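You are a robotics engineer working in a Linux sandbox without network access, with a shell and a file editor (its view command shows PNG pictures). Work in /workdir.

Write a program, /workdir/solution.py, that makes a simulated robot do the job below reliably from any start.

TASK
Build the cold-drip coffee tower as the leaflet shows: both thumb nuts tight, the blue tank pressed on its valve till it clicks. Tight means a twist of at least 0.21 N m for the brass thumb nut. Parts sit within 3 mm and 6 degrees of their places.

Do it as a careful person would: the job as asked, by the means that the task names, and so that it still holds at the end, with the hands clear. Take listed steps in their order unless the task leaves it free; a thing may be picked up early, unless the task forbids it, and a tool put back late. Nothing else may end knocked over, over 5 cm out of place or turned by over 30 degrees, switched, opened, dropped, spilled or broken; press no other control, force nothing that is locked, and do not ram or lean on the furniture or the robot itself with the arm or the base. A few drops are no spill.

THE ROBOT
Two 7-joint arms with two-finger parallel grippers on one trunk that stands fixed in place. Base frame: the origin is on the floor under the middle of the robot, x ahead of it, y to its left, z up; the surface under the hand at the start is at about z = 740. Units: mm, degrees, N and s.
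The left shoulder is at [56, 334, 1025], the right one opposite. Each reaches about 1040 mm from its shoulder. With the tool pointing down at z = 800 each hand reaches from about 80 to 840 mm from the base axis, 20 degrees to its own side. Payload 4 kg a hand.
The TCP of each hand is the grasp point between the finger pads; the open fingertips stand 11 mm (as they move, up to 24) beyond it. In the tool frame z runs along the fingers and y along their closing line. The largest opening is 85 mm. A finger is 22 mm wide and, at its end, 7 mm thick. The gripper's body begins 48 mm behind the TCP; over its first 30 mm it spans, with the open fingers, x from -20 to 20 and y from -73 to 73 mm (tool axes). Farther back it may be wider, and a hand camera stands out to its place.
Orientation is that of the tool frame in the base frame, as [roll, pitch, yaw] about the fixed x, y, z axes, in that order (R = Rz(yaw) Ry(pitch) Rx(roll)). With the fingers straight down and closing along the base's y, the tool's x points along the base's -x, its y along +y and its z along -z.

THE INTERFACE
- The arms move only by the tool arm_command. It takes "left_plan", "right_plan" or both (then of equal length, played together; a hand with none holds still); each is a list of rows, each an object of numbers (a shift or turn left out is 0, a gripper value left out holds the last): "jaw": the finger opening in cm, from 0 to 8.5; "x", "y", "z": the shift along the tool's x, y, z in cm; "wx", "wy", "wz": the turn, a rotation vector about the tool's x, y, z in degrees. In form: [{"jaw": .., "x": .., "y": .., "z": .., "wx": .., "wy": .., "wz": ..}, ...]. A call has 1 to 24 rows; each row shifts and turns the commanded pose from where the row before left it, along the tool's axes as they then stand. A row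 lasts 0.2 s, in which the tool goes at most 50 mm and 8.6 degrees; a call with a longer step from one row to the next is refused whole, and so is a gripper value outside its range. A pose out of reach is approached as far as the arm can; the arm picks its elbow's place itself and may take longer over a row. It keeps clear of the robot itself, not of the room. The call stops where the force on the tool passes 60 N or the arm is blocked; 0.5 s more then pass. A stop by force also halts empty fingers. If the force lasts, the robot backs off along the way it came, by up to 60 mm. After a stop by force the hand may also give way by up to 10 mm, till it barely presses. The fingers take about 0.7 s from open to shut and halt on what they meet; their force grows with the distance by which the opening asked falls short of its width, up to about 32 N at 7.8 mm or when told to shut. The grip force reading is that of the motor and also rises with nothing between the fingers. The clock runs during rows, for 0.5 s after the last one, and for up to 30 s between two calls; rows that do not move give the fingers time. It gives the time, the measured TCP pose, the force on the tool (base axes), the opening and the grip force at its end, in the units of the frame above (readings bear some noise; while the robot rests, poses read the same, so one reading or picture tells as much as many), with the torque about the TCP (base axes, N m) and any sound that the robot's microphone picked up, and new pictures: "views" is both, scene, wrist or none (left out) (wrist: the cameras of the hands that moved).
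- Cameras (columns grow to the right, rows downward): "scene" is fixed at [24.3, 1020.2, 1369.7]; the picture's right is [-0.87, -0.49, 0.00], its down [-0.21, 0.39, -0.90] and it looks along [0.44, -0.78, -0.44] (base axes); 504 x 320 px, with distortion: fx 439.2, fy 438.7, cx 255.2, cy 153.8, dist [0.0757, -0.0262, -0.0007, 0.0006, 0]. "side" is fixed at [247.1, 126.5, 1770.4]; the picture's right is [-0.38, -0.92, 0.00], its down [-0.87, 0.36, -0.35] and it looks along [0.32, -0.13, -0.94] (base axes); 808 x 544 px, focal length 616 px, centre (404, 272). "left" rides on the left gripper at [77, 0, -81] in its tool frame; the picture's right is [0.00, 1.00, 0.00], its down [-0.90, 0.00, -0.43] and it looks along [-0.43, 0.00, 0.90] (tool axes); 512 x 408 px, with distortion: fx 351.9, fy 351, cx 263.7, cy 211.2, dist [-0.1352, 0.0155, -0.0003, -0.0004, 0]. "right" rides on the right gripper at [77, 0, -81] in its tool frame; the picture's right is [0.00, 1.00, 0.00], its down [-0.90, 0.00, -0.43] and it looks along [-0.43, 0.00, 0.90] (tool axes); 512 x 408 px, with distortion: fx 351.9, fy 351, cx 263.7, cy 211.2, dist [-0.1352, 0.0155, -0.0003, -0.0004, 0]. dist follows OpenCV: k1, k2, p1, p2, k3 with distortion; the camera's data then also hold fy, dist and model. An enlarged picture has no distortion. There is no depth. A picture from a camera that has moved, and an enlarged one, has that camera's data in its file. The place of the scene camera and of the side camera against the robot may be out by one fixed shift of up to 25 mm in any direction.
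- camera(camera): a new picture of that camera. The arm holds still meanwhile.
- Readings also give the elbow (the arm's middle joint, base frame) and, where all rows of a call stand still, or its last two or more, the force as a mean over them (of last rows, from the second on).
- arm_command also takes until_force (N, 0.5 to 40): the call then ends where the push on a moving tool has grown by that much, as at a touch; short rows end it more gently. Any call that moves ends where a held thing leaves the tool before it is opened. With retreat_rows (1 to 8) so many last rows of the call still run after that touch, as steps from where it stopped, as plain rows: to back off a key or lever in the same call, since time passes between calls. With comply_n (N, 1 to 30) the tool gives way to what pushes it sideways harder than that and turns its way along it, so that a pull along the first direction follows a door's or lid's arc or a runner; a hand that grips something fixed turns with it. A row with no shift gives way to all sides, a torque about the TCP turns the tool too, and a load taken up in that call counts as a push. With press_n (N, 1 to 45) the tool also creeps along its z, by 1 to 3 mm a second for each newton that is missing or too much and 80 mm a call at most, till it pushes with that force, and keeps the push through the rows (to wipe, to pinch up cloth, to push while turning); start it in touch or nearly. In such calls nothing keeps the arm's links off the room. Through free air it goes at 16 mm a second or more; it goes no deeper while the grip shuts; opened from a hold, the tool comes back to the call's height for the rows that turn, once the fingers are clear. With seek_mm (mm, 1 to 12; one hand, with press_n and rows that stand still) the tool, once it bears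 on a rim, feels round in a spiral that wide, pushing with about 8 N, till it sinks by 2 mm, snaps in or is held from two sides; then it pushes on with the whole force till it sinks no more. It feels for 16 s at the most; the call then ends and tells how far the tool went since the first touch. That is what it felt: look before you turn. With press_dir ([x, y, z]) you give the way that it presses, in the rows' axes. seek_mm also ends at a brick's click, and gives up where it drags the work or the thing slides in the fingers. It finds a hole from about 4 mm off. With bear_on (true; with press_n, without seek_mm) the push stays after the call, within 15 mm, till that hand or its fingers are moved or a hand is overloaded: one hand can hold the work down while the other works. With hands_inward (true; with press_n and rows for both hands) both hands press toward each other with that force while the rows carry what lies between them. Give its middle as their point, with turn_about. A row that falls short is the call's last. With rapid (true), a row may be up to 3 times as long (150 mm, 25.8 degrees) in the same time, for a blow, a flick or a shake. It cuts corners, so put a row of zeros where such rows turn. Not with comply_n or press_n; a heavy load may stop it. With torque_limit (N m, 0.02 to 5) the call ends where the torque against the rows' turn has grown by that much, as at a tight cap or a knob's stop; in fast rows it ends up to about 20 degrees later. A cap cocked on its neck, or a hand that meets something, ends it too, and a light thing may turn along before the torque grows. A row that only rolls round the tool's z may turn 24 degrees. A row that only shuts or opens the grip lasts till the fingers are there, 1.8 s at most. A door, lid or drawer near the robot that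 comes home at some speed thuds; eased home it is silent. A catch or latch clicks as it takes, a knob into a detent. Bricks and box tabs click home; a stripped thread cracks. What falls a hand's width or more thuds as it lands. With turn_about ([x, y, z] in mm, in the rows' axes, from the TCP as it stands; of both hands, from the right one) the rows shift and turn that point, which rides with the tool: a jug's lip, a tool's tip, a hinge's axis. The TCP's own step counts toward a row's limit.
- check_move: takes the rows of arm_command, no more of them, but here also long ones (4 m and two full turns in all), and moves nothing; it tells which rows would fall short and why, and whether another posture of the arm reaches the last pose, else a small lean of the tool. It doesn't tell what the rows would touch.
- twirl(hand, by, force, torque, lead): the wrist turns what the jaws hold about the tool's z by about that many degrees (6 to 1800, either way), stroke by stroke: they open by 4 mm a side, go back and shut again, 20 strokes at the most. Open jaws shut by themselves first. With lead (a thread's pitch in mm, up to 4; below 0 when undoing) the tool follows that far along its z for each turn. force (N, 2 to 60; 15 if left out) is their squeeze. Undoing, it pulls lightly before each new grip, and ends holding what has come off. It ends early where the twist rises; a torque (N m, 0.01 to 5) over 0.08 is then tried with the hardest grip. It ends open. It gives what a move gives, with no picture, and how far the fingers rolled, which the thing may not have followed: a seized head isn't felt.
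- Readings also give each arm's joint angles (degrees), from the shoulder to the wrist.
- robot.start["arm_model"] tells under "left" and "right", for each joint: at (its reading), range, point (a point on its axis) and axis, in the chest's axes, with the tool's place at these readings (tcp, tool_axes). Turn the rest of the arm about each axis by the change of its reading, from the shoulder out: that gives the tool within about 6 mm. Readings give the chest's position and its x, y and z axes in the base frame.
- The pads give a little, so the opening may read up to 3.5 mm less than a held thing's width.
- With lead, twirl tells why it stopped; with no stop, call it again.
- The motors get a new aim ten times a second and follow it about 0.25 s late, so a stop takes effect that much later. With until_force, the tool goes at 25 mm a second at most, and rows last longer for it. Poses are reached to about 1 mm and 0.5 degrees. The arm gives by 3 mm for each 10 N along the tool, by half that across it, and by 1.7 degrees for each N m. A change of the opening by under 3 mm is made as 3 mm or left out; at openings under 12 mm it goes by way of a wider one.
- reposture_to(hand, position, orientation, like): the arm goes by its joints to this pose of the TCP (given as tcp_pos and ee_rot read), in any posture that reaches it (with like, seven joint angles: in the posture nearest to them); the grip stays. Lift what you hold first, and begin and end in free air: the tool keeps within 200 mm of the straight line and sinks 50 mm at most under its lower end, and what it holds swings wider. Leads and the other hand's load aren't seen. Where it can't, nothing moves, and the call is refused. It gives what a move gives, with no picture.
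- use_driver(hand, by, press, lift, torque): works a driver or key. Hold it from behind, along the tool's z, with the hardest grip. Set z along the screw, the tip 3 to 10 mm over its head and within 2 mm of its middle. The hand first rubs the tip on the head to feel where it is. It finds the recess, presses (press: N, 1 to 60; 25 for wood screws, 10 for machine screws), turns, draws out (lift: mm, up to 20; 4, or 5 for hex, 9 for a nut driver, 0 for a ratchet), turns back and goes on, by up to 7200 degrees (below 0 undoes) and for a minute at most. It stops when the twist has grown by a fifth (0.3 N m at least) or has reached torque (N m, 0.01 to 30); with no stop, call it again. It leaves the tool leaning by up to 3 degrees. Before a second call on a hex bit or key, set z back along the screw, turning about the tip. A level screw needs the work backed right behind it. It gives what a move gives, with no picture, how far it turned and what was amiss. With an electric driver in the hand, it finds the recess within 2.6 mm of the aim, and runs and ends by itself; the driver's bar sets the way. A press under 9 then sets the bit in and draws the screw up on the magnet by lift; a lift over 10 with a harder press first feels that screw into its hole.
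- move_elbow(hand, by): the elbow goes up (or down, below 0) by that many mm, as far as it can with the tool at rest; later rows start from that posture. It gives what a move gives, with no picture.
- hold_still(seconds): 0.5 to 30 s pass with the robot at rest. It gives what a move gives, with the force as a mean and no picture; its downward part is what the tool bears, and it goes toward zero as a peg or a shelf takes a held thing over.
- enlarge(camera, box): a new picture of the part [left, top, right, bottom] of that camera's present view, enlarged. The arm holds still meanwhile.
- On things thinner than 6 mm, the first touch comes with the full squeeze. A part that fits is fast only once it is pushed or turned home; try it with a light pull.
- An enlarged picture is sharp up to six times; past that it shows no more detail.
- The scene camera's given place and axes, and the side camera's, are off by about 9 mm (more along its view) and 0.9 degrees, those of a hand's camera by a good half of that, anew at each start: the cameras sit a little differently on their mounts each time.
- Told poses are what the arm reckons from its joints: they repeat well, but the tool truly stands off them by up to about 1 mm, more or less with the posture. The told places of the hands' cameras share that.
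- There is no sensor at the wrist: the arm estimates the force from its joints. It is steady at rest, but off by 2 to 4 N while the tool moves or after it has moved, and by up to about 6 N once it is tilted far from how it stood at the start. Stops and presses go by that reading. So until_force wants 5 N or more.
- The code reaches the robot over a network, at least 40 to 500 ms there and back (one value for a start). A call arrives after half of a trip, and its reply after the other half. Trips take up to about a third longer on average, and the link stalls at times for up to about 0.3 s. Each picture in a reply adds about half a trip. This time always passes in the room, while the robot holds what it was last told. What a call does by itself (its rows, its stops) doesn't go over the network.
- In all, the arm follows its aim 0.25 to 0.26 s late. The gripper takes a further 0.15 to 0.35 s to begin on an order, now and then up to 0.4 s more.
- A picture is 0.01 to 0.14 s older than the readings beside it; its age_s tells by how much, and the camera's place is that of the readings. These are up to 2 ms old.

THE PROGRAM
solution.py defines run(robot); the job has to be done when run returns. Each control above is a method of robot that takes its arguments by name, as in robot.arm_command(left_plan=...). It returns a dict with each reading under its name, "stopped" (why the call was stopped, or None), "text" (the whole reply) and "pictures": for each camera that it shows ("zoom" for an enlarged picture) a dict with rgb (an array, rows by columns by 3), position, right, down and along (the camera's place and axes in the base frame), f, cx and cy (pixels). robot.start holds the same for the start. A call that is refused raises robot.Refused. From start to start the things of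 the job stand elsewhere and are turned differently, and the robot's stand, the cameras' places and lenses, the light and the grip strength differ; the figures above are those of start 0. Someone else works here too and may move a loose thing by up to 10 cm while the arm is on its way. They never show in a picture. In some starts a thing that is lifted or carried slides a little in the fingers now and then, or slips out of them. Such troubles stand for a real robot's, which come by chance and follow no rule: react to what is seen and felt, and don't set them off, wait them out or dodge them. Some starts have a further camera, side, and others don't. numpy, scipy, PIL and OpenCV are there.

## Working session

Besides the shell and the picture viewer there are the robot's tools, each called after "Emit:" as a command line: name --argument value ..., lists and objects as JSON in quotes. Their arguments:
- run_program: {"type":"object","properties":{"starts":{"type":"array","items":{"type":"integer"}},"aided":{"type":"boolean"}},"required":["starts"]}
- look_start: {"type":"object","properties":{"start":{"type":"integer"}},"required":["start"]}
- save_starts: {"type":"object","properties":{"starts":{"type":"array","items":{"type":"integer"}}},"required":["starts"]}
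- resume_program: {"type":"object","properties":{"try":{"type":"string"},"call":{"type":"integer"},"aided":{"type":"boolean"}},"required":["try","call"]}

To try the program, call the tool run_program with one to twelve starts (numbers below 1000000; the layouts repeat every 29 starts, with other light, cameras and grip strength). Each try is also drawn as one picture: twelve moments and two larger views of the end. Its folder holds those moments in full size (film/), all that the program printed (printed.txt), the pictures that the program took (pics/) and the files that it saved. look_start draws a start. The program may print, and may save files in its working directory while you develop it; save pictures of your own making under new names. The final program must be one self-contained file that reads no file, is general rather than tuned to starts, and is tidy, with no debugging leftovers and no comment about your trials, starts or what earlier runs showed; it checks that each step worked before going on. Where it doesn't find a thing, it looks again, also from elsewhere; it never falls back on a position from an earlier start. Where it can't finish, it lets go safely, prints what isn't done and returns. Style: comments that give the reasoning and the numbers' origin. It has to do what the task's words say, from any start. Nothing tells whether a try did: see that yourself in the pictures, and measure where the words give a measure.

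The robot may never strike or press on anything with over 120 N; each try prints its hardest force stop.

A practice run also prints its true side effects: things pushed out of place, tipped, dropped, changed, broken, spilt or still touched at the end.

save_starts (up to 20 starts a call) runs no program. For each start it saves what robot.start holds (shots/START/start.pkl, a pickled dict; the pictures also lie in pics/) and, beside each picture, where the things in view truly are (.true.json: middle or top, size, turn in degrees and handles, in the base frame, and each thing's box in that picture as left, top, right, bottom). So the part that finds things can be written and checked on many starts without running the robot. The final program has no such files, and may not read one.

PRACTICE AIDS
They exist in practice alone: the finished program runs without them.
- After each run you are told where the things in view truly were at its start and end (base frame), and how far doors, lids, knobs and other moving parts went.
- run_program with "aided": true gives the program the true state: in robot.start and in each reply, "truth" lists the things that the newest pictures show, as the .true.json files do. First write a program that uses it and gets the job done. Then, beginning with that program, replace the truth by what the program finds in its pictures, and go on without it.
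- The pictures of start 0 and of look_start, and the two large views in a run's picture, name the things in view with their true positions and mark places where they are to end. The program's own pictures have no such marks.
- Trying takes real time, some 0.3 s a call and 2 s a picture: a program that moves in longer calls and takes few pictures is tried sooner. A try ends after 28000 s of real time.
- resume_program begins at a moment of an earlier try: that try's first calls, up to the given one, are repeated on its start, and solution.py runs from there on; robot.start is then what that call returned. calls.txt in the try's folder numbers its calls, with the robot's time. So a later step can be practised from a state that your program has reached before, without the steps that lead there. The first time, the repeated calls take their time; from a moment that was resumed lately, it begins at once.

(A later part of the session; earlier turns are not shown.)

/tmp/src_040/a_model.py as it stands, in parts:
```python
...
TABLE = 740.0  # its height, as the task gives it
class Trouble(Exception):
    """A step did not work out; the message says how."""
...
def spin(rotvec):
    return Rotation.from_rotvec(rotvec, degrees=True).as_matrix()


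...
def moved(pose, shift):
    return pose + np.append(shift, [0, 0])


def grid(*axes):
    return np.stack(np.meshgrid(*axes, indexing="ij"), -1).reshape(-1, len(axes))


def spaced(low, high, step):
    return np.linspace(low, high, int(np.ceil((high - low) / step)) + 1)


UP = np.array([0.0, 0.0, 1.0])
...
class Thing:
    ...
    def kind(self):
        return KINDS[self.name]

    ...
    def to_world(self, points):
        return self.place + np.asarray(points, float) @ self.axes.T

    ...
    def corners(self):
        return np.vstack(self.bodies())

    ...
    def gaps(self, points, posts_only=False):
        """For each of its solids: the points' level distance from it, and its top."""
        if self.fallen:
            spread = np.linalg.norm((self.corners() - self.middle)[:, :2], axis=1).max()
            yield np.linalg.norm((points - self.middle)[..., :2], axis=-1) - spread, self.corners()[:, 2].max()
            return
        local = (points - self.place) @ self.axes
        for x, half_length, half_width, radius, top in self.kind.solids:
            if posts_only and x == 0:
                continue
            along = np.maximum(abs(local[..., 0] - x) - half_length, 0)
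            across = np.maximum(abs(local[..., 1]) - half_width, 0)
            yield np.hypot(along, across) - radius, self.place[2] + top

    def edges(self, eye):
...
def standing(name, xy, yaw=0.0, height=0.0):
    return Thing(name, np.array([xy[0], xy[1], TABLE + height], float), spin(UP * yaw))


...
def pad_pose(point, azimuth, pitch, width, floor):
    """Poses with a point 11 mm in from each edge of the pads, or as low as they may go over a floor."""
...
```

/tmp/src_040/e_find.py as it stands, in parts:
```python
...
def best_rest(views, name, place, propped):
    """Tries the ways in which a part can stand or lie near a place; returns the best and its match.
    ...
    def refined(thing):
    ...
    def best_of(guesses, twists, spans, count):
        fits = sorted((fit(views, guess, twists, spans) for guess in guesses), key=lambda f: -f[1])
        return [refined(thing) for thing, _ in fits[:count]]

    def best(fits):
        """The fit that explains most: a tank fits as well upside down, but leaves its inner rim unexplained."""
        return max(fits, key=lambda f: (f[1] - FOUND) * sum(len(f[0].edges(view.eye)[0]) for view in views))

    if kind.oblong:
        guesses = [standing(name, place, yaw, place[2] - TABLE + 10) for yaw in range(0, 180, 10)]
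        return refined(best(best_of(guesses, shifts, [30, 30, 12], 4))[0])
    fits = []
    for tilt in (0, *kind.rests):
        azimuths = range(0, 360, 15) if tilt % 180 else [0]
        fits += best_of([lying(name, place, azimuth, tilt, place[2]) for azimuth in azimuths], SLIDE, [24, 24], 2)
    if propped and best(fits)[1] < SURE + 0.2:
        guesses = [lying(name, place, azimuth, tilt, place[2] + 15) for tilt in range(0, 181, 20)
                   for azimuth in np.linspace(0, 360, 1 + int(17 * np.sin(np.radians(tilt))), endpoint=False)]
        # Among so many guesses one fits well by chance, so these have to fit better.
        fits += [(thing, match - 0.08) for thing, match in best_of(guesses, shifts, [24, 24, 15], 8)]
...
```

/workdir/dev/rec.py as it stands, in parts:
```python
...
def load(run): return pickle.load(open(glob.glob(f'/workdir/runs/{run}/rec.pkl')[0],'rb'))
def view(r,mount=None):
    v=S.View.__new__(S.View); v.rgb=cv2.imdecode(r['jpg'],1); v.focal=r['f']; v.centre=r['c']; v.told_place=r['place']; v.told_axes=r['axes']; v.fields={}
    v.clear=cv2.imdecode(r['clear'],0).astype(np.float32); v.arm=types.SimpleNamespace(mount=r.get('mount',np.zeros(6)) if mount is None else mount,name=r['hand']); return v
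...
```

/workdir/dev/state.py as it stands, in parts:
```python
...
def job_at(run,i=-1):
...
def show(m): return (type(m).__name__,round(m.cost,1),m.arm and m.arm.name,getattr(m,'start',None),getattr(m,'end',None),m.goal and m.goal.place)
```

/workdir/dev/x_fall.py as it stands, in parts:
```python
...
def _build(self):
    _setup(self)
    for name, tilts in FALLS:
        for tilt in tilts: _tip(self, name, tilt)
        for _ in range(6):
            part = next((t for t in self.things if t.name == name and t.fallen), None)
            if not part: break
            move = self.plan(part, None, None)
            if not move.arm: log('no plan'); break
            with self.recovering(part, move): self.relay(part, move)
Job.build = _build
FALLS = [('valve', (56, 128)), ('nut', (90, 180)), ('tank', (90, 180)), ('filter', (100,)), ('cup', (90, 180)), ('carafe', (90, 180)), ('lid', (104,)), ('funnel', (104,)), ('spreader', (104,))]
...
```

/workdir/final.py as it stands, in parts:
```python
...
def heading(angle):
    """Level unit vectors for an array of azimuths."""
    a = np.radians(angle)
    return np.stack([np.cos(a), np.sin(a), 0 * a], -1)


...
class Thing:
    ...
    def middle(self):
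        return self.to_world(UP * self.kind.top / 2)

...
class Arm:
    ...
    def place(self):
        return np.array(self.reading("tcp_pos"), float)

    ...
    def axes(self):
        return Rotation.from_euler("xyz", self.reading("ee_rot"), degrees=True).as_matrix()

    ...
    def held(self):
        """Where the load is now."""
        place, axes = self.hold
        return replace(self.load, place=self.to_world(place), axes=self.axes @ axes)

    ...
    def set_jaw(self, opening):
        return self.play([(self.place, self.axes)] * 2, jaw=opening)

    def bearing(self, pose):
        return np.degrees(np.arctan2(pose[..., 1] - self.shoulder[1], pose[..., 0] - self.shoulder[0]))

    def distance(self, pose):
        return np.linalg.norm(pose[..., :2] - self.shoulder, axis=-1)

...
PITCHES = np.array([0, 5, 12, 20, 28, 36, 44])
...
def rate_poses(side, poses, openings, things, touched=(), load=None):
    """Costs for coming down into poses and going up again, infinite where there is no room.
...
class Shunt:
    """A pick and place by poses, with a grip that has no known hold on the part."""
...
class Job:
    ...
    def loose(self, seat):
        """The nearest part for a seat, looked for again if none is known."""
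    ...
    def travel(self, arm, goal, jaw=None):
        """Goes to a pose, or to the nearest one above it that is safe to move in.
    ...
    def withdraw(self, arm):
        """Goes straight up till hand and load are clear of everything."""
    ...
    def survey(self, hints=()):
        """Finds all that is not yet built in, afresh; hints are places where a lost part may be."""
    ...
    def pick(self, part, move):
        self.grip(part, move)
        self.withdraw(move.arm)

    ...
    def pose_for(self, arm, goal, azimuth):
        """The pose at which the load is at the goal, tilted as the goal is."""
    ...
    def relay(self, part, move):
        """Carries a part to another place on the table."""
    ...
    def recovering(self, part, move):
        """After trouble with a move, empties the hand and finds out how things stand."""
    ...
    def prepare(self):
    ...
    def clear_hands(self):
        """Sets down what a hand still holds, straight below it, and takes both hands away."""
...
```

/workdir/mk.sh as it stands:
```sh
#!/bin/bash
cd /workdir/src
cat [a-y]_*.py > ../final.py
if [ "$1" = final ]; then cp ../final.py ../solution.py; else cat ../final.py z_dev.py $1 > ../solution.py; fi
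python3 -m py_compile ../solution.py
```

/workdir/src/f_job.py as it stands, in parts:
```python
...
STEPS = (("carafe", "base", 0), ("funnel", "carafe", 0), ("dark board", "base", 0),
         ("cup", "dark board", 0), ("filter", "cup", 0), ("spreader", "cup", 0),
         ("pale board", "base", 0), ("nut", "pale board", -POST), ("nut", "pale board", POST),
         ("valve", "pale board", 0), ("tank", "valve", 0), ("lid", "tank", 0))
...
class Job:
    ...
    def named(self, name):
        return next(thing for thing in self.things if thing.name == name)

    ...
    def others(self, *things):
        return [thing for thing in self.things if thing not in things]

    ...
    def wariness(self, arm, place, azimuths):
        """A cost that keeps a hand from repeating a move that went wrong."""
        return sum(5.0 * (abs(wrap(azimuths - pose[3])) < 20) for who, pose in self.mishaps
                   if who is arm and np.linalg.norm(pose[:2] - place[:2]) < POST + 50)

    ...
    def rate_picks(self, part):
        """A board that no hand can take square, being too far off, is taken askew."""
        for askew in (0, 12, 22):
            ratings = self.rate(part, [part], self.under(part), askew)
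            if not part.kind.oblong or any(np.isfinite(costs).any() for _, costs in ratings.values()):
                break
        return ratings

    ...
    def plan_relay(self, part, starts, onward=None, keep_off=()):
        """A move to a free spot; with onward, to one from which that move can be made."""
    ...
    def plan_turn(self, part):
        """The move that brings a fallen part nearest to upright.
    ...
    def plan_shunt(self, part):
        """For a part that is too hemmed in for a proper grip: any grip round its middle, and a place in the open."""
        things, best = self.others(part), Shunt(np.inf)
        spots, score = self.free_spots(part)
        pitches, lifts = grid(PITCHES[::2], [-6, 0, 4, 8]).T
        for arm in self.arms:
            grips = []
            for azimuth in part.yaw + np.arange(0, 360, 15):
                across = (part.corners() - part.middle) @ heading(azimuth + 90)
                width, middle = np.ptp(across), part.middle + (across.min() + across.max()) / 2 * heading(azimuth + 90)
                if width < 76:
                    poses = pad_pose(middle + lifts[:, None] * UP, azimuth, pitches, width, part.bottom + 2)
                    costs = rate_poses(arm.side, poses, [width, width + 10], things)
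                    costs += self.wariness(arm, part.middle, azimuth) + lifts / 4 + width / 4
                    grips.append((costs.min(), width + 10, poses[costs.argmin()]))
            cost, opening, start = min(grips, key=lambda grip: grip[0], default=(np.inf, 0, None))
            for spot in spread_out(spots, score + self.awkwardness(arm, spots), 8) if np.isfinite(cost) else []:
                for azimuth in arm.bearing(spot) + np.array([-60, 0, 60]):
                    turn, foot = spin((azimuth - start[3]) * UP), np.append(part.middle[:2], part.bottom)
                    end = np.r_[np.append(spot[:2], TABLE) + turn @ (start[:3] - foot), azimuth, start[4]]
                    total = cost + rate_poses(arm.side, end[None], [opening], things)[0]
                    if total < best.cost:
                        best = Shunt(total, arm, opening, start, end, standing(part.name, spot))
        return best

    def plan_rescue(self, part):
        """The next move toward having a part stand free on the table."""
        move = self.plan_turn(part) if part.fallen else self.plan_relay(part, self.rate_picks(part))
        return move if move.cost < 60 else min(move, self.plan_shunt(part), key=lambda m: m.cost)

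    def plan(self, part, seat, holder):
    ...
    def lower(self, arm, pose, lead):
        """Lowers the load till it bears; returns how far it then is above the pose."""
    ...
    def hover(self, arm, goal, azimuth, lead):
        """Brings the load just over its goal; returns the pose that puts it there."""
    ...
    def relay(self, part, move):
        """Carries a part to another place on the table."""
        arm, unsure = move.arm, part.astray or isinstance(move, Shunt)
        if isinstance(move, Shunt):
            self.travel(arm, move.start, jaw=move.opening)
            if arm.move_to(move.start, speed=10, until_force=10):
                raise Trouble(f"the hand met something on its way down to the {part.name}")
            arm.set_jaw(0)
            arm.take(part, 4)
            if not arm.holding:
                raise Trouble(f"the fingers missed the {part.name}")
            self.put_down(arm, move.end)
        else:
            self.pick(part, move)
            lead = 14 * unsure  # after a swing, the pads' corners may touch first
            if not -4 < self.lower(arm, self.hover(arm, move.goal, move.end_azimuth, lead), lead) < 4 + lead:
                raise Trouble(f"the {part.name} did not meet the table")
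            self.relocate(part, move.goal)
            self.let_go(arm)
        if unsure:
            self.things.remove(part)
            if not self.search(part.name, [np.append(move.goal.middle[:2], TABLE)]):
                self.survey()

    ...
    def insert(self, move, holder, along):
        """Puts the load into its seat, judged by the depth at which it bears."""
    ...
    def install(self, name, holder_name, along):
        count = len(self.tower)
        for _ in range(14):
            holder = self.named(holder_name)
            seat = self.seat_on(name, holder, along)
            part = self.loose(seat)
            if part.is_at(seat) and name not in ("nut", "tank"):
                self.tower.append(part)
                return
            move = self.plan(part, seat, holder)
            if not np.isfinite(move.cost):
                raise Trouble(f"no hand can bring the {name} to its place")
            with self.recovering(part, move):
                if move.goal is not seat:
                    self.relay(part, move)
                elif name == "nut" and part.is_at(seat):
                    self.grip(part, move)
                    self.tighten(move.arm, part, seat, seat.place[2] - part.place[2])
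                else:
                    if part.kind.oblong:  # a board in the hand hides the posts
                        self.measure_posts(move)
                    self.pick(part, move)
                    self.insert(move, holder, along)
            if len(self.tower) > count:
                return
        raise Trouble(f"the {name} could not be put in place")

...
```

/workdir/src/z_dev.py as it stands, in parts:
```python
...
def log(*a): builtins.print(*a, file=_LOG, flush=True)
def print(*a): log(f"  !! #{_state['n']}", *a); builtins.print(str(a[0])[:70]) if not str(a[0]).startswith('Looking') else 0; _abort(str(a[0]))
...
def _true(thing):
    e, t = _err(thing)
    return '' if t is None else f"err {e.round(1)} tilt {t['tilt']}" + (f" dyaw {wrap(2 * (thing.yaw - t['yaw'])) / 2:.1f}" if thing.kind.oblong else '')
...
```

```bash
cd /workdir; cp -r src /tmp/src_044; cat > /tmp/e2.py <<'E'
import sys; sys.path.insert(0,'/tmp'); from ed import sub
sub('a_model.py',
("""            yield np.hypot(along, across) - radius, self.place[2] + top
""","""            lean = abs(self.axes[2, :2]) @ [half_length, half_width]  # of a board that is propped up
            yield np.hypot(along, across) - radius, self.place[2] + top + lean
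"""))
sub('e_find.py',
("""        guesses = [standing(name, place, yaw, place[2] - TABLE + 10) for yaw in range(0, 180, 10)]
        return refined(best(best_of(guesses, shifts, [30, 30, 12], 4))[0])
""","""        # Its long edges give its direction, even if it leans or the place is at one of its ends.
        guesses = [standing(name, place, yaw, place[2] - TABLE + 10) for yaw in range(0, 180, 10)]
        board = best(best_of(guesses, shifts, [30, 30, 12], 4))[0]
        leans = grid([-36, -18, 0, 18, 36], [-36, -24, -12, 0, 12, 24, 36], [0]) if propped else [0 * UP]
        guesses = [Thing(name, board.to_world([along, 0, 0]), spin(UP * board.yaw) @ spin(lean))
                   for along in (-55, 0, 55) for lean in leans]
        for guess in guesses:
            guess.place[2] += place[2] + 10 - guess.bottom
        return refined(best(best_of(guesses, shifts, [30, 30, 12], 6))[0])
"""))
sub('f_job.py',
("""        \"\"\"For a part that is too hemmed in for a proper grip: any grip round its middle, and a place in the open.\"\"\"
""","""        \"\"\"For a part that is too hemmed in for a proper grip: any grip that fits, and a place in the open.\"\"\"
"""),
("""        pitches, lifts = grid(PITCHES[::2], [-6, 0, 4, 8]).T
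""","""        pitches, lifts, alongs = grid(PITCHES[::2], [-6, 0, 4, 8], spaced(-60, 60, 20) if part.kind.oblong else [0]).T
        points = alongs[:, None] * part.axes[:, 0] + lifts[:, None] * UP
"""),
("""                    poses = pad_pose(middle + lifts[:, None] * UP, azimuth, pitches, width, part.bottom + 2)
                    costs = rate_poses(arm.side, poses, [width, width + 10], things)
                    costs += self.wariness(arm, part.middle, azimuth) + lifts / 4 + width / 4
""","""                    poses = pad_pose(middle + points, azimuth, pitches, width, part.bottom + 2)
                    costs = rate_poses(arm.side, poses, [width, width + 10], things)
                    costs += self.wariness(arm, part.middle, azimuth) + (lifts + width + abs(alongs) / 2) / 4
"""),
("""                for azimuth in arm.bearing(spot) + np.array([-60, 0, 60]):
""","""                along_spot = spot[2] + start[3] - part.yaw + np.array([0, 180])
                for azimuth in along_spot if part.kind.oblong else arm.bearing(spot) + np.array([-60, 0, 60]):
"""),
("""Shunt(total, arm, opening, start, end, standing(part.name, spot))""","""Shunt(total, arm, opening, start, end, standing(part.name, spot, spot[2]))"""),
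("""        move = self.plan_turn(part) if part.fallen else self.plan_relay(part, self.rate_picks(part))
        return move if move.cost < 60 else min(move, self.plan_shunt(part), key=lambda m: m.cost)
""","""        if part.kind.oblong:  # however it leans, it drops flat when it is let go
            return self.plan_shunt(part)
        move = self.plan_turn(part) if part.fallen else self.plan_relay(part, self.rate_picks(part))
        return move if move.cost < 60 else min(move, self.plan_shunt(part), key=lambda m: m.cost)

    def plan_room(self, part):
        \"\"\"For a part that no hand can take: a neighbour, and the move that puts it out of the way.\"\"\"
        room = [standing("base", part.middle, yaw) for yaw in (0, 90)]  # about what a hand needs
        gaps = {other: next(other.gaps(part.corners()))[0].min() for other in self.others(part, *self.tower)
                if other.name in [step[0] for step in STEPS] and not other.astray}
        for other in sorted(gaps, key=gaps.get):
            if gaps[other] < 60:
                move = self.plan_relay(other, self.rate_picks(other), keep_off=room)
                if move.arm:
                    return other, move
        raise Trouble(f"no hand can bring the {part.name} to its place")
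"""),
("""            if not np.isfinite(move.cost):
                raise Trouble(f"no hand can bring the {name} to its place")
""","""            if not move.arm:
                part, move = self.plan_room(part)
"""),
("""            lead = 14 * unsure  # after a swing, the pads' corners may touch first
            if not -4 < self.lower(arm, self.hover(arm, move.goal, move.end_azimuth, lead), lead) < 4 + lead:
""","""            # After a swing, the pads' corners may touch first, or the part may have slid up in them.
            play = 14 * unsure
            pose = moved(self.hover(arm, move.goal, move.end_azimuth, play), -play * UP)
            if not -4 < self.lower(arm, pose, 2 * play) < 4 + 2 * play:
"""))
E
python /tmp/e2.py; ./mk.sh; cat > /tmp/t.py <<'E'
import sys,time; sys.path.insert(0,'/workdir/dev'); from state import *
for run,name in(('044_start182','cup'),('044_start178','pale board')):
    j=job_at(run); p=j.named(name); print(run,p.middle,p.yaw,p.tilt,show(j.plan_rescue(p)))
    try: o,m=j.plan_room(p); print(o.name,show(m))
    except S.Trouble as e: print(e)
for run in ('044_start178','044_start189'):
  for r in load(run)['inspect']:
    if 'board' in r['name'] and r['truth'] and np.linalg.norm(r['place'][:2]-r['truth']['centre'][:2])<100:
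        t0=time.time(); t,m=S.best_rest([view(v) for v in r['views']],r['name'],r['place'],True)
        print(run,r['n'],r['place'],f'{time.time()-t0:.0f}s m={m:.2f} tilt {t.tilt:.0f}',t.middle-r['truth']['centre'],r['truth']['tilt'])
        if run=='044_start178' and m>1.5:
            j=job_at(run); p=j.named('pale board'); p.place,p.axes=t.place,t.axes; print('   ',show(j.plan_rescue(p)))
            j.things.remove(j.named('tank')); print('   ',show(j.plan_rescue(p)))
E
OMP_NUM_THREADS=1 timeout 500 python /tmp/t.py
```

```text
044_start182 [786.44  34.53 767.01] -127.1362199151564 89.77631021679393 ('Move', inf, None, None, None, None)
tank ('Move', np.float64(5.8), 'left', None, None, array([600., 180., 740.]))
044_start178 [ 592.7  -156.29  759.46] 43.92679888363611 9.152871238774765 ('Shunt', np.float64(32.6), 'right', array([ 548.3 , -199.12,  773.54,   43.93,   12.  ]), array([ 558.31, -260.04,  765.02,    0.  ,   12.  ]), array([ 620., -260.,  740.]))
tank ('Move', np.float64(5.7), 'right', None, None, array([660.,  40., 740.]))
044_start178 412 [ 544. -220.  740.] 26s m=1.75 tilt 32 [0.64 0.92 0.56] 148
    ('Shunt', np.float64(32.2), 'right', array([ 547.21, -198.08,  765.38,   44.24,   12.  ]), array([ 558.17, -259.81,  765.66,    0.  ,   12.  ]), array([ 620., -260.,  740.]))
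    ('Shunt', np.float64(31.8), 'right', array([ 547.21, -198.08,  765.38,   44.24,   12.  ]), array([ 566.36, -230.75,  765.66,   30.  ,   12.  ]), array([ 620., -200.,  740.]))
044_start178 420 [644. -88. 740.] 27s m=1.94 tilt 32 [0.33 0.99 0.59] 148
    ('Shunt', np.float64(32.4), 'right', array([ 546.94, -198.07,  765.49,   44.23,   12.  ]), array([ 558.16, -259.88,  765.71,    0.  ,   12.  ]), array([ 620., -260.,  740.]))
    ('Shunt', np.float64(32.0), 'right', array([ 546.94, -198.07,  765.49,   44.23,   12.  ]), array([ 566.39, -230.82,  765.71,   30.  ,   12.  ]), array([ 620., -200.,  740.]))
044_start178 427 [ 604.13 -132.21  740.  ] 26s m=1.79 tilt 32 [0.34 0.87 0.31] 148
    ('Shunt', np.float64(32.2), 'right', array([ 546.93, -198.18,  765.46,   44.17,   12.  ]), array([ 558.16, -259.93,  765.71,    0.  ,   12.  ]), array([ 620., -260.,  740.]))
    ('Shunt', np.float64(31.7), 'right', array([ 546.93, -198.18,  765.46,   44.17,   12.  ]), array([ 566.41, -230.86,  765.71,   30.  ,   12.  ]), array([ 620., -200.,  740.]))
044_start189 172 [610.47 171.4  740.  ] 30s m=2.44 tilt 0 [ 0.73 -0.67 -0.25] 180
044_start189 381 [ 508. -120.  740.] 28s m=0.46 tilt 47 [ 1.63  0.38 -6.24] 64
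044_start189 396 [ 560.99 -115.01  740.  ] 29s m=0.38 tilt 53 [ 28.49 -86.37   7.85] 64
044_start189 403 [ 595.88 -107.77  936.  ] 30s m=0.27 tilt 32 [ 43.91 -63.91 150.54] 64
044_start189 410 [ 602.99 -115.01  740.  ] 26s m=0.34 tilt 34 [ 26.65 -49.16 -28.27] 64
044_start189 417 [581.99 -78.63 740.  ] 28s m=0.41 tilt 43 [-0.35  0.51 -3.71] 64
044_start189 424 [539.99 -78.63 740.  ] 30s m=0.45 tilt 54 [ -0.94 -19.95   5.21] 64
044_start189 431 [ 518.99 -115.01  740.  ] 31s m=0.43 tilt 43 [  3.3   -2.53 -11.19] 64
044_start189 438 [ 539.99 -151.38  740.  ] 29s m=0.33 tilt 46 [ -7.23 -22.21  -7.07] 64
044_start189 445 [ 581.99 -151.38  740.  ] 30s m=0.35 tilt 51 [ 62.35 -59.12 -14.24] 64
044_start189 509 [ 508. -120.  740.] 30s m=0.37 tilt 42 [  5.04  -3.08 -13.11] 64
044_start189 516 [ 594.41 -106.65  936.  ] 30s m=0.46 tilt 53 [ 95.41  -3.33 196.44] 64
```

```bash
cd /workdir; cat > dev/x_prop.py <<'E'
# drops boards on their neighbours and rescues them
_rng = np.random.default_rng()
def build(self):
    self.prepare()
    for k in range(4):
        name = ('dark board', 'pale board')[k % 2]
        try:
            part = self.loose(standing(name, (500, 0)))
            move = self.plan_relay(part, self.rate_picks(part)); arm = move.arm
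            if not arm: continue
            near = [t for t in self.others(part) if t.name not in ('leaflet', 'tube') and not t.astray and 380 < arm.distance(t.place) < 620 and t.place[0] < 740 and t.place[0] > 430 and t.place[1] * arm.side > -120]
            other = near[_rng.integers(len(near))]
            self.pick(part, move)
            az = arm.bearing(other.place) + _rng.uniform(-50, 50); side = 95 * (other.name == 'base')
            at = other.place + heading(az) * _rng.uniform(-70, 70) + heading(az + 90) * _rng.uniform(-35, 35) + side * heading(_rng.uniform(90, 270))
            self.travel(arm, self.pose_for(arm, standing(name, at, az, 80), az))
        except Trouble as e:
            log('== DROP set-up', e); self.clear_hands(); self.survey(); continue
        arm.set_jaw(arm.opening + 6); h = arm.held(); log(f"== DROP {name} #{_state['n']} on {other.name} at {(h.place - TABLE * UP).round()}")
        arm.load = None; self.withdraw(arm); self.things.remove(part)
        self.survey([np.append(h.middle[:2], TABLE)])
        try:
            for _ in range(5):
                part = self.loose(h)
                if not part.astray: log('== DROP fine', _true(part)); break
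                move = self.plan_rescue(part); log('  SHUNT', move.arm and (move.arm.name, move.start.round(), move.end.round(), round(move.cost)))
                if not move.arm: part, move = self.plan_room(part); log('  SHUNT room', part.name)
                with self.recovering(part, move): self.relay(part, move)
        except Trouble as e:
            log('== DROP FAILED', e)
    self.clear_hands()
Job.build = build
STEPS = tuple(sorted(STEPS, key=lambda s: 'board' not in s[0]))
E
./mk.sh ../dev/x_prop.py
```

```text
(no output)
```

Emit:
run_program --starts '[203,204,207,210,211,213]' --aided true

```text
start 203: the program ran to its end; ended at 3096 s after 877 calls; force stops 0; side effects: none; picture: runs/045_start203/film.png
truly, at the start (base frame, mm): tower base middle [585.0, -19.0, 849.0], turned -89.0 degrees; clear carafe middle [386.0, 224.0, 770.0], turned 93.0 degrees; black funnel middle [513.0, 252.0, 748.0], turned -127.0 degrees; dark shelf board middle [451.0, 26.0, 746.0], turned -74.0 degrees; amber grounds cup middle [502.0, 366.0, 767.0], turned -151.0 degrees; mesh filter middle [719.0, -11.0, 761.0], turned 171.0 degrees; white drip spreader middle [645.0, 321.0, 747.0], turned 113.0 degrees; pale shelf board middle [487.0, -417.0, 746.0], turned -23.0 degrees; steel drip valve middle [562.0, -255.0, 761.0], turned 50.0 degrees; wooden tank lid middle [760.0, -217.0, 752.0], turned 39.0 degrees; brass thumb nut middle [351.0, -22.0, 747.0], turned -124.0 degrees; brass thumb nut middle [417.0, -168.0, 747.0], turned 177.0 degrees; blue water tank middle [670.0, 173.0, 773.0], turned -41.0 degrees
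truly, at the end (base frame, mm): tower base middle [585.0, -19.0, 849.0], turned -89.0 degrees; clear carafe middle [386.0, 224.0, 770.0], turned 93.0 degrees; black funnel middle [513.0, 252.0, 748.0], turned -127.0 degrees; dark shelf board middle [460.0, 104.0, 746.0], turned -119.0 degrees; amber grounds cup middle [502.0, 366.0, 767.0], turned -151.0 degrees; mesh filter middle [719.0, -11.0, 761.0], turned 171.0 degrees; white drip spreader middle [645.0, 321.0, 747.0], turned 113.0 degrees; pale shelf board middle [572.0, -225.0, 769.0], turned 29.0 degrees; steel drip valve middle [577.0, -251.0, 755.0], turned 69.0 degrees; wooden tank lid middle [760.0, -217.0, 752.0], turned 39.0 degrees; brass thumb nut middle [351.0, -22.0, 747.0], turned -124.0 degrees; brass thumb nut middle [417.0, -168.0, 747.0], turned 177.0 degrees; blue water tank middle [670.0, 173.0, 773.0], turned -41.0 degrees
Not done: dark board, pale board, carafe, funnel, cup, filter, spreade

start 204: the program ran to its end; ended at 2074 s after 667 calls; force stops 0; side effects: dt upper on the floor; picture: runs/045_start204/film.png
truly, at the start (base frame, mm): tower base middle [685.0, -262.0, 849.0], turned 96.0 degrees; clear carafe middle [801.0, 9.0, 770.0], turned 87.0 degrees; black funnel middle [465.0, 48.0, 748.0], turned 38.0 degrees; dark shelf board middle [734.0, 131.0, 746.0], turned -161.0 degrees; amber grounds cup middle [556.0, 310.0, 767.0], turned 171.0 degrees; mesh filter middle [705.0, 296.0, 761.0], turned -161.0 degrees; white drip spreader middle [571.0, 142.0, 747.0], turned 41.0 degrees; pale shelf board middle [613.0, -501.0, 746.0], turned -3.0 degrees; steel drip valve middle [567.0, -394.0, 761.0], turned -153.0 degrees; wooden tank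 lid middle [716.0, -66.0, 752.0], turned -101.0 degrees; brass thumb nut middle [598.0, -62.0, 747.0], turned -24.0 degrees; brass thumb nut middle [520.0, -97.0, 747.0], turned -78.0 degrees; blue water tank middle [519.0, -300.0, 773.0], turned -140.0 degrees
truly, at the end (base frame, mm): tower base middle [685.0, -262.0, 849.0], turned 96.0 degrees; clear carafe middle [801.0, 9.0, 770.0], turned 87.0 degrees; black funnel middle [465.0, 48.0, 748.0], turned 38.0 degrees; dark shelf board middle [553.0, 263.0, 746.0], turned 158.0 degrees; amber grounds cup middle [562.0, 326.0, 767.0], turned 167.0 degrees; mesh filter middle [705.0, 296.0, 761.0], turned -161.0 degrees; white drip spreader middle [571.0, 142.0, 747.0], turned 41.0 degrees; pale shelf board middle [-364.0, -376.0, 6.0], turned -137.0 degrees; steel drip valve middle [567.0, -394.0, 761.0], turned -153.0 degrees; wooden tank lid middle [716.0, -66.0, 752.0], turned -101.0 degrees; brass thumb nut middle [598.0, -62.0, 747.0], turned -24.0 degrees; brass thumb nut middle [520.0, -97.0, 747.0], turned -78.0 degrees; blue water tank middle [519.0, -300.0, 773.0], turned -140.0 degrees
Not done: dark board, pale board, carafe, funnel, cup, filter, spreade

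start 207: the program ran to its end; ended at 2276 s after 715 calls; force stops 0; side effects: dt upper on the floor; dt upper was dropped, not set down; dt lower was dropped, not set down; picture: runs/045_start207/film.png
truly, at the start (base frame, mm): tower base middle [520.0, -47.0, 849.0], turned -71.0 degrees; clear carafe middle [586.0, 113.0, 770.0], turned 2.0 degrees; black funnel middle [796.0, 382.0, 748.0], turned 123.0 degrees; dark shelf board middle [548.0, 285.0, 746.0], turned 66.0 degrees; amber grounds cup middle [703.0, 89.0, 767.0], turned -38.0 degrees; mesh filter middle [676.0, -52.0, 761.0], turned -156.0 degrees; white drip spreader middle [719.0, 199.0, 747.0], turned 30.0 degrees; pale shelf board middle [702.0, -317.0, 746.0], turned -94.0 degrees; steel drip valve middle [594.0, -344.0, 761.0], turned 45.0 degrees; wooden tank lid middle [460.0, -237.0, 752.0], turned -53.0 degrees; brass thumb nut middle [470.0, -346.0, 747.0], turned -7.0 degrees; brass thumb nut middle [421.0, -366.0, 747.0], turned -7.0 degrees; blue water tank middle [656.0, -169.0, 773.0], turned 172.0 degrees
truly, at the end (base frame, mm): tower base middle [520.0, -47.0, 849.0], turned -71.0 degrees; clear carafe middle [596.0, 115.0, 770.0], turned 1.0 degrees; black funnel middle [796.0, 382.0, 748.0], turned 123.0 degrees; dark shelf board middle [599.0, 173.0, 746.0], turned -10.0 degrees; amber grounds cup middle [703.0, 89.0, 767.0], turned -38.0 degrees; mesh filter middle [676.0, -52.0, 761.0], turned -156.0 degrees; white drip spreader middle [719.0, 199.0, 748.0], turned 30.0 degrees; pale shelf board middle [281.0, -111.0, 33.0], turned -170.0 degrees; steel drip valve middle [594.0, -344.0, 761.0], turned 45.0 degrees; wooden tank lid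 middle [460.0, -237.0, 752.0], turned -53.0 degrees; brass thumb nut middle [470.0, -346.0, 747.0], turned -7.0 degrees; brass thumb nut middle [421.0, -366.0, 747.0], turned -7.0 degrees; blue water tank middle [656.0, -169.0, 773.0], turned 172.0 degrees
Not done: dark board, pale board, carafe, funnel, cup, filter, spreade

start 210: the program ran to its end; ended at 1385 s after 469 calls; force stops 0; side effects: none; picture: runs/045_start210/film.png
truly, at the start (base frame, mm): tower base middle [472.0, -130.0, 849.0], turned 3.0 degrees; clear carafe middle [571.0, -12.0, 770.0], turned -58.0 degrees; black funnel middle [468.0, 106.0, 748.0], turned -19.0 degrees; dark shelf board middle [712.0, -62.0, 746.0], turned 57.0 degrees; amber grounds cup middle [617.0, 88.0, 767.0], turned -118.0 degrees; mesh filter middle [469.0, 215.0, 761.0], turned -2.0 degrees; white drip spreader middle [498.0, 307.0, 747.0], turned -144.0 degrees; pale shelf board middle [501.0, -335.0, 746.0], turned 83.0 degrees; steel drip valve middle [713.0, -341.0, 761.0], turned -86.0 degrees; wooden tank lid middle [575.0, -520.0, 752.0], turned 107.0 degrees; brass thumb nut middle [375.0, -246.0, 747.0], turned -1.0 degrees; brass thumb nut middle [387.0, -308.0, 747.0], turned -94.0 degrees; blue water tank middle [632.0, -242.0, 773.0], turned 71.0 degrees
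truly, at the end (base frame, mm): tower base middle [472.0, -130.0, 849.0], turned 3.0 degrees; clear carafe middle [571.0, -12.0, 770.0], turned -58.0 degrees; black funnel middle [468.0, 106.0, 748.0], turned -19.0 degrees; dark shelf board middle [480.0, 19.0, 746.0], turned 30.0 degrees; amber grounds cup middle [617.0, 88.0, 767.0], turned -118.0 degrees; mesh filter middle [469.0, 215.0, 761.0], turned -2.0 degrees; white drip spreader middle [498.0, 307.0, 747.0], turned -144.0 degrees; pale shelf board middle [631.0, -560.0, 746.0], turned 35.0 degrees; steel drip valve middle [713.0, -341.0, 761.0], turned -86.0 degrees; wooden tank lid middle [571.0, -526.0, 752.0], turned 139.0 degrees; brass thumb nut middle [372.0, -244.0, 747.0], turned 4.0 degrees; brass thumb nut middle [388.0, -308.0, 747.0], turned -94.0 degrees; blue water tank middle [632.0, -242.0, 773.0], turned 71.0 degrees
Not done: dark board, pale board, carafe, funnel, cup, filter, spreade

start 211: the program ran to its end; ended at 1693 s after 530 calls; force stops 0; side effects: none; picture: runs/045_start211/film.png
truly, at the start (base frame, mm): tower base middle [592.0, -21.0, 849.0], turned -93.0 degrees; clear carafe middle [498.0, 334.0, 770.0], turned 152.0 degrees; black funnel middle [514.0, 156.0, 748.0], turned 164.0 degrees; dark shelf board middle [621.0, 199.0, 746.0], turned -98.0 degrees; amber grounds cup middle [716.0, -152.0, 767.0], turned -63.0 degrees; mesh filter middle [716.0, 257.0, 761.0], turned -130.0 degrees; white drip spreader middle [670.0, 379.0, 747.0], turned 179.0 degrees; pale shelf board middle [557.0, -268.0, 746.0], turned -122.0 degrees; steel drip valve middle [442.0, -237.0, 761.0], turned 120.0 degrees; wooden tank lid middle [728.0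, -291.0, 752.0], turned -67.0 degrees; brass thumb nut middle [477.0, -94.0, 747.0], turned -2.0 degrees; brass thumb nut middle [691.0, -19.0, 747.0], turned 59.0 degrees; blue water tank middle [732.0, 49.0, 773.0], turned 87.0 degrees
truly, at the end (base frame, mm): tower base middle [592.0, -21.0, 849.0], turned -93.0 degrees; clear carafe middle [498.0, 334.0, 770.0], turned 152.0 degrees; black funnel middle [514.0, 156.0, 748.0], turned 164.0 degrees; dark shelf board middle [621.0, 219.0, 746.0], turned -30.0 degrees; amber grounds cup middle [716.0, -152.0, 767.0], turned -63.0 degrees; mesh filter middle [716.0, 257.0, 761.0], turned -130.0 degrees; white drip spreader middle [670.0, 379.0, 747.0], turned 179.0 degrees; pale shelf board middle [580.0, -220.0, 746.0], turned 179.0 degrees; steel drip valve middle [432.0, -208.0, 755.0], turned 139.0 degrees; wooden tank lid middle [728.0, -291.0, 752.0], turned -67.0 degrees; brass thumb nut middle [473.0, -92.0, 747.0], turned -6.0 degrees; brass thumb nut middle [691.0, -19.0, 747.0], turned 59.0 degrees; blue water tank middle [732.0, 49.0, 773.0], turned 87.0 degrees
Not done: dark board, pale board, carafe, funnel, cup, filter, spreade

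start 213: the program ran to its end; ended at 1036 s after 377 calls; force stops 0; side effects: none; picture: runs/045_start213/film.png
truly, at the start (base frame, mm): tower base middle [593.0, -240.0, 849.0], turned 12.0 degrees; clear carafe middle [411.0, -209.0, 770.0], turned -174.0 degrees; black funnel middle [437.0, 176.0, 748.0], turned -118.0 degrees; dark shelf board middle [583.0, 90.0, 746.0], turned 84.0 degrees; amber grounds cup middle [402.0, -61.0, 767.0], turned -24.0 degrees; mesh filter middle [719.0, 381.0, 761.0], turned -115.0 degrees; white drip spreader middle [533.0, 322.0, 747.0], turned -146.0 degrees; pale shelf board middle [537.0, -421.0, 746.0], turned -138.0 degrees; steel drip valve middle [400.0, -310.0, 761.0], turned -103.0 degrees; wooden tank lid middle [675.0, 30.0, 752.0], turned -85.0 degrees; brass thumb nut middle [529.0, -109.0, 747.0], turned 164.0 degrees; brass thumb nut middle [707.0, -380.0, 747.0], turned -109.0 degrees; blue water tank middle [698.0, 122.0, 773.0], turned -142.0 degrees
truly, at the end (base frame, mm): tower base middle [551.0, -64.0, 771.0], turned 14.0 degrees; clear carafe middle [389.0, -186.0, 770.0], turned -178.0 degrees; black funnel middle [437.0, 176.0, 748.0], turned -118.0 degrees; dark shelf board middle [561.0, 80.0, 746.0], turned 90.0 degrees; amber grounds cup middle [402.0, -61.0, 767.0], turned -24.0 degrees; mesh filter middle [719.0, 381.0, 761.0], turned -115.0 degrees; white drip spreader middle [536.0, 313.0, 747.0], turned -149.0 degrees; pale shelf board middle [580.0, -76.0, 804.0], turned 34.0 degrees; steel drip valve middle [400.0, -310.0, 761.0], turned -103.0 degrees; wooden tank lid middle [675.0, 30.0, 752.0], turned -85.0 degrees; brass thumb nut middle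 [529.0, -109.0, 747.0], turned 164.0 degrees; brass thumb nut middle [707.0, -380.0, 747.0], turned -109.0 degrees; blue water tank middle [698.0, 122.0, 773.0], turned -142.0 degrees; leaflet middle [893.0, -21.0, 873.0], turned -94.0 degrees
ValueError: high <= 0
```

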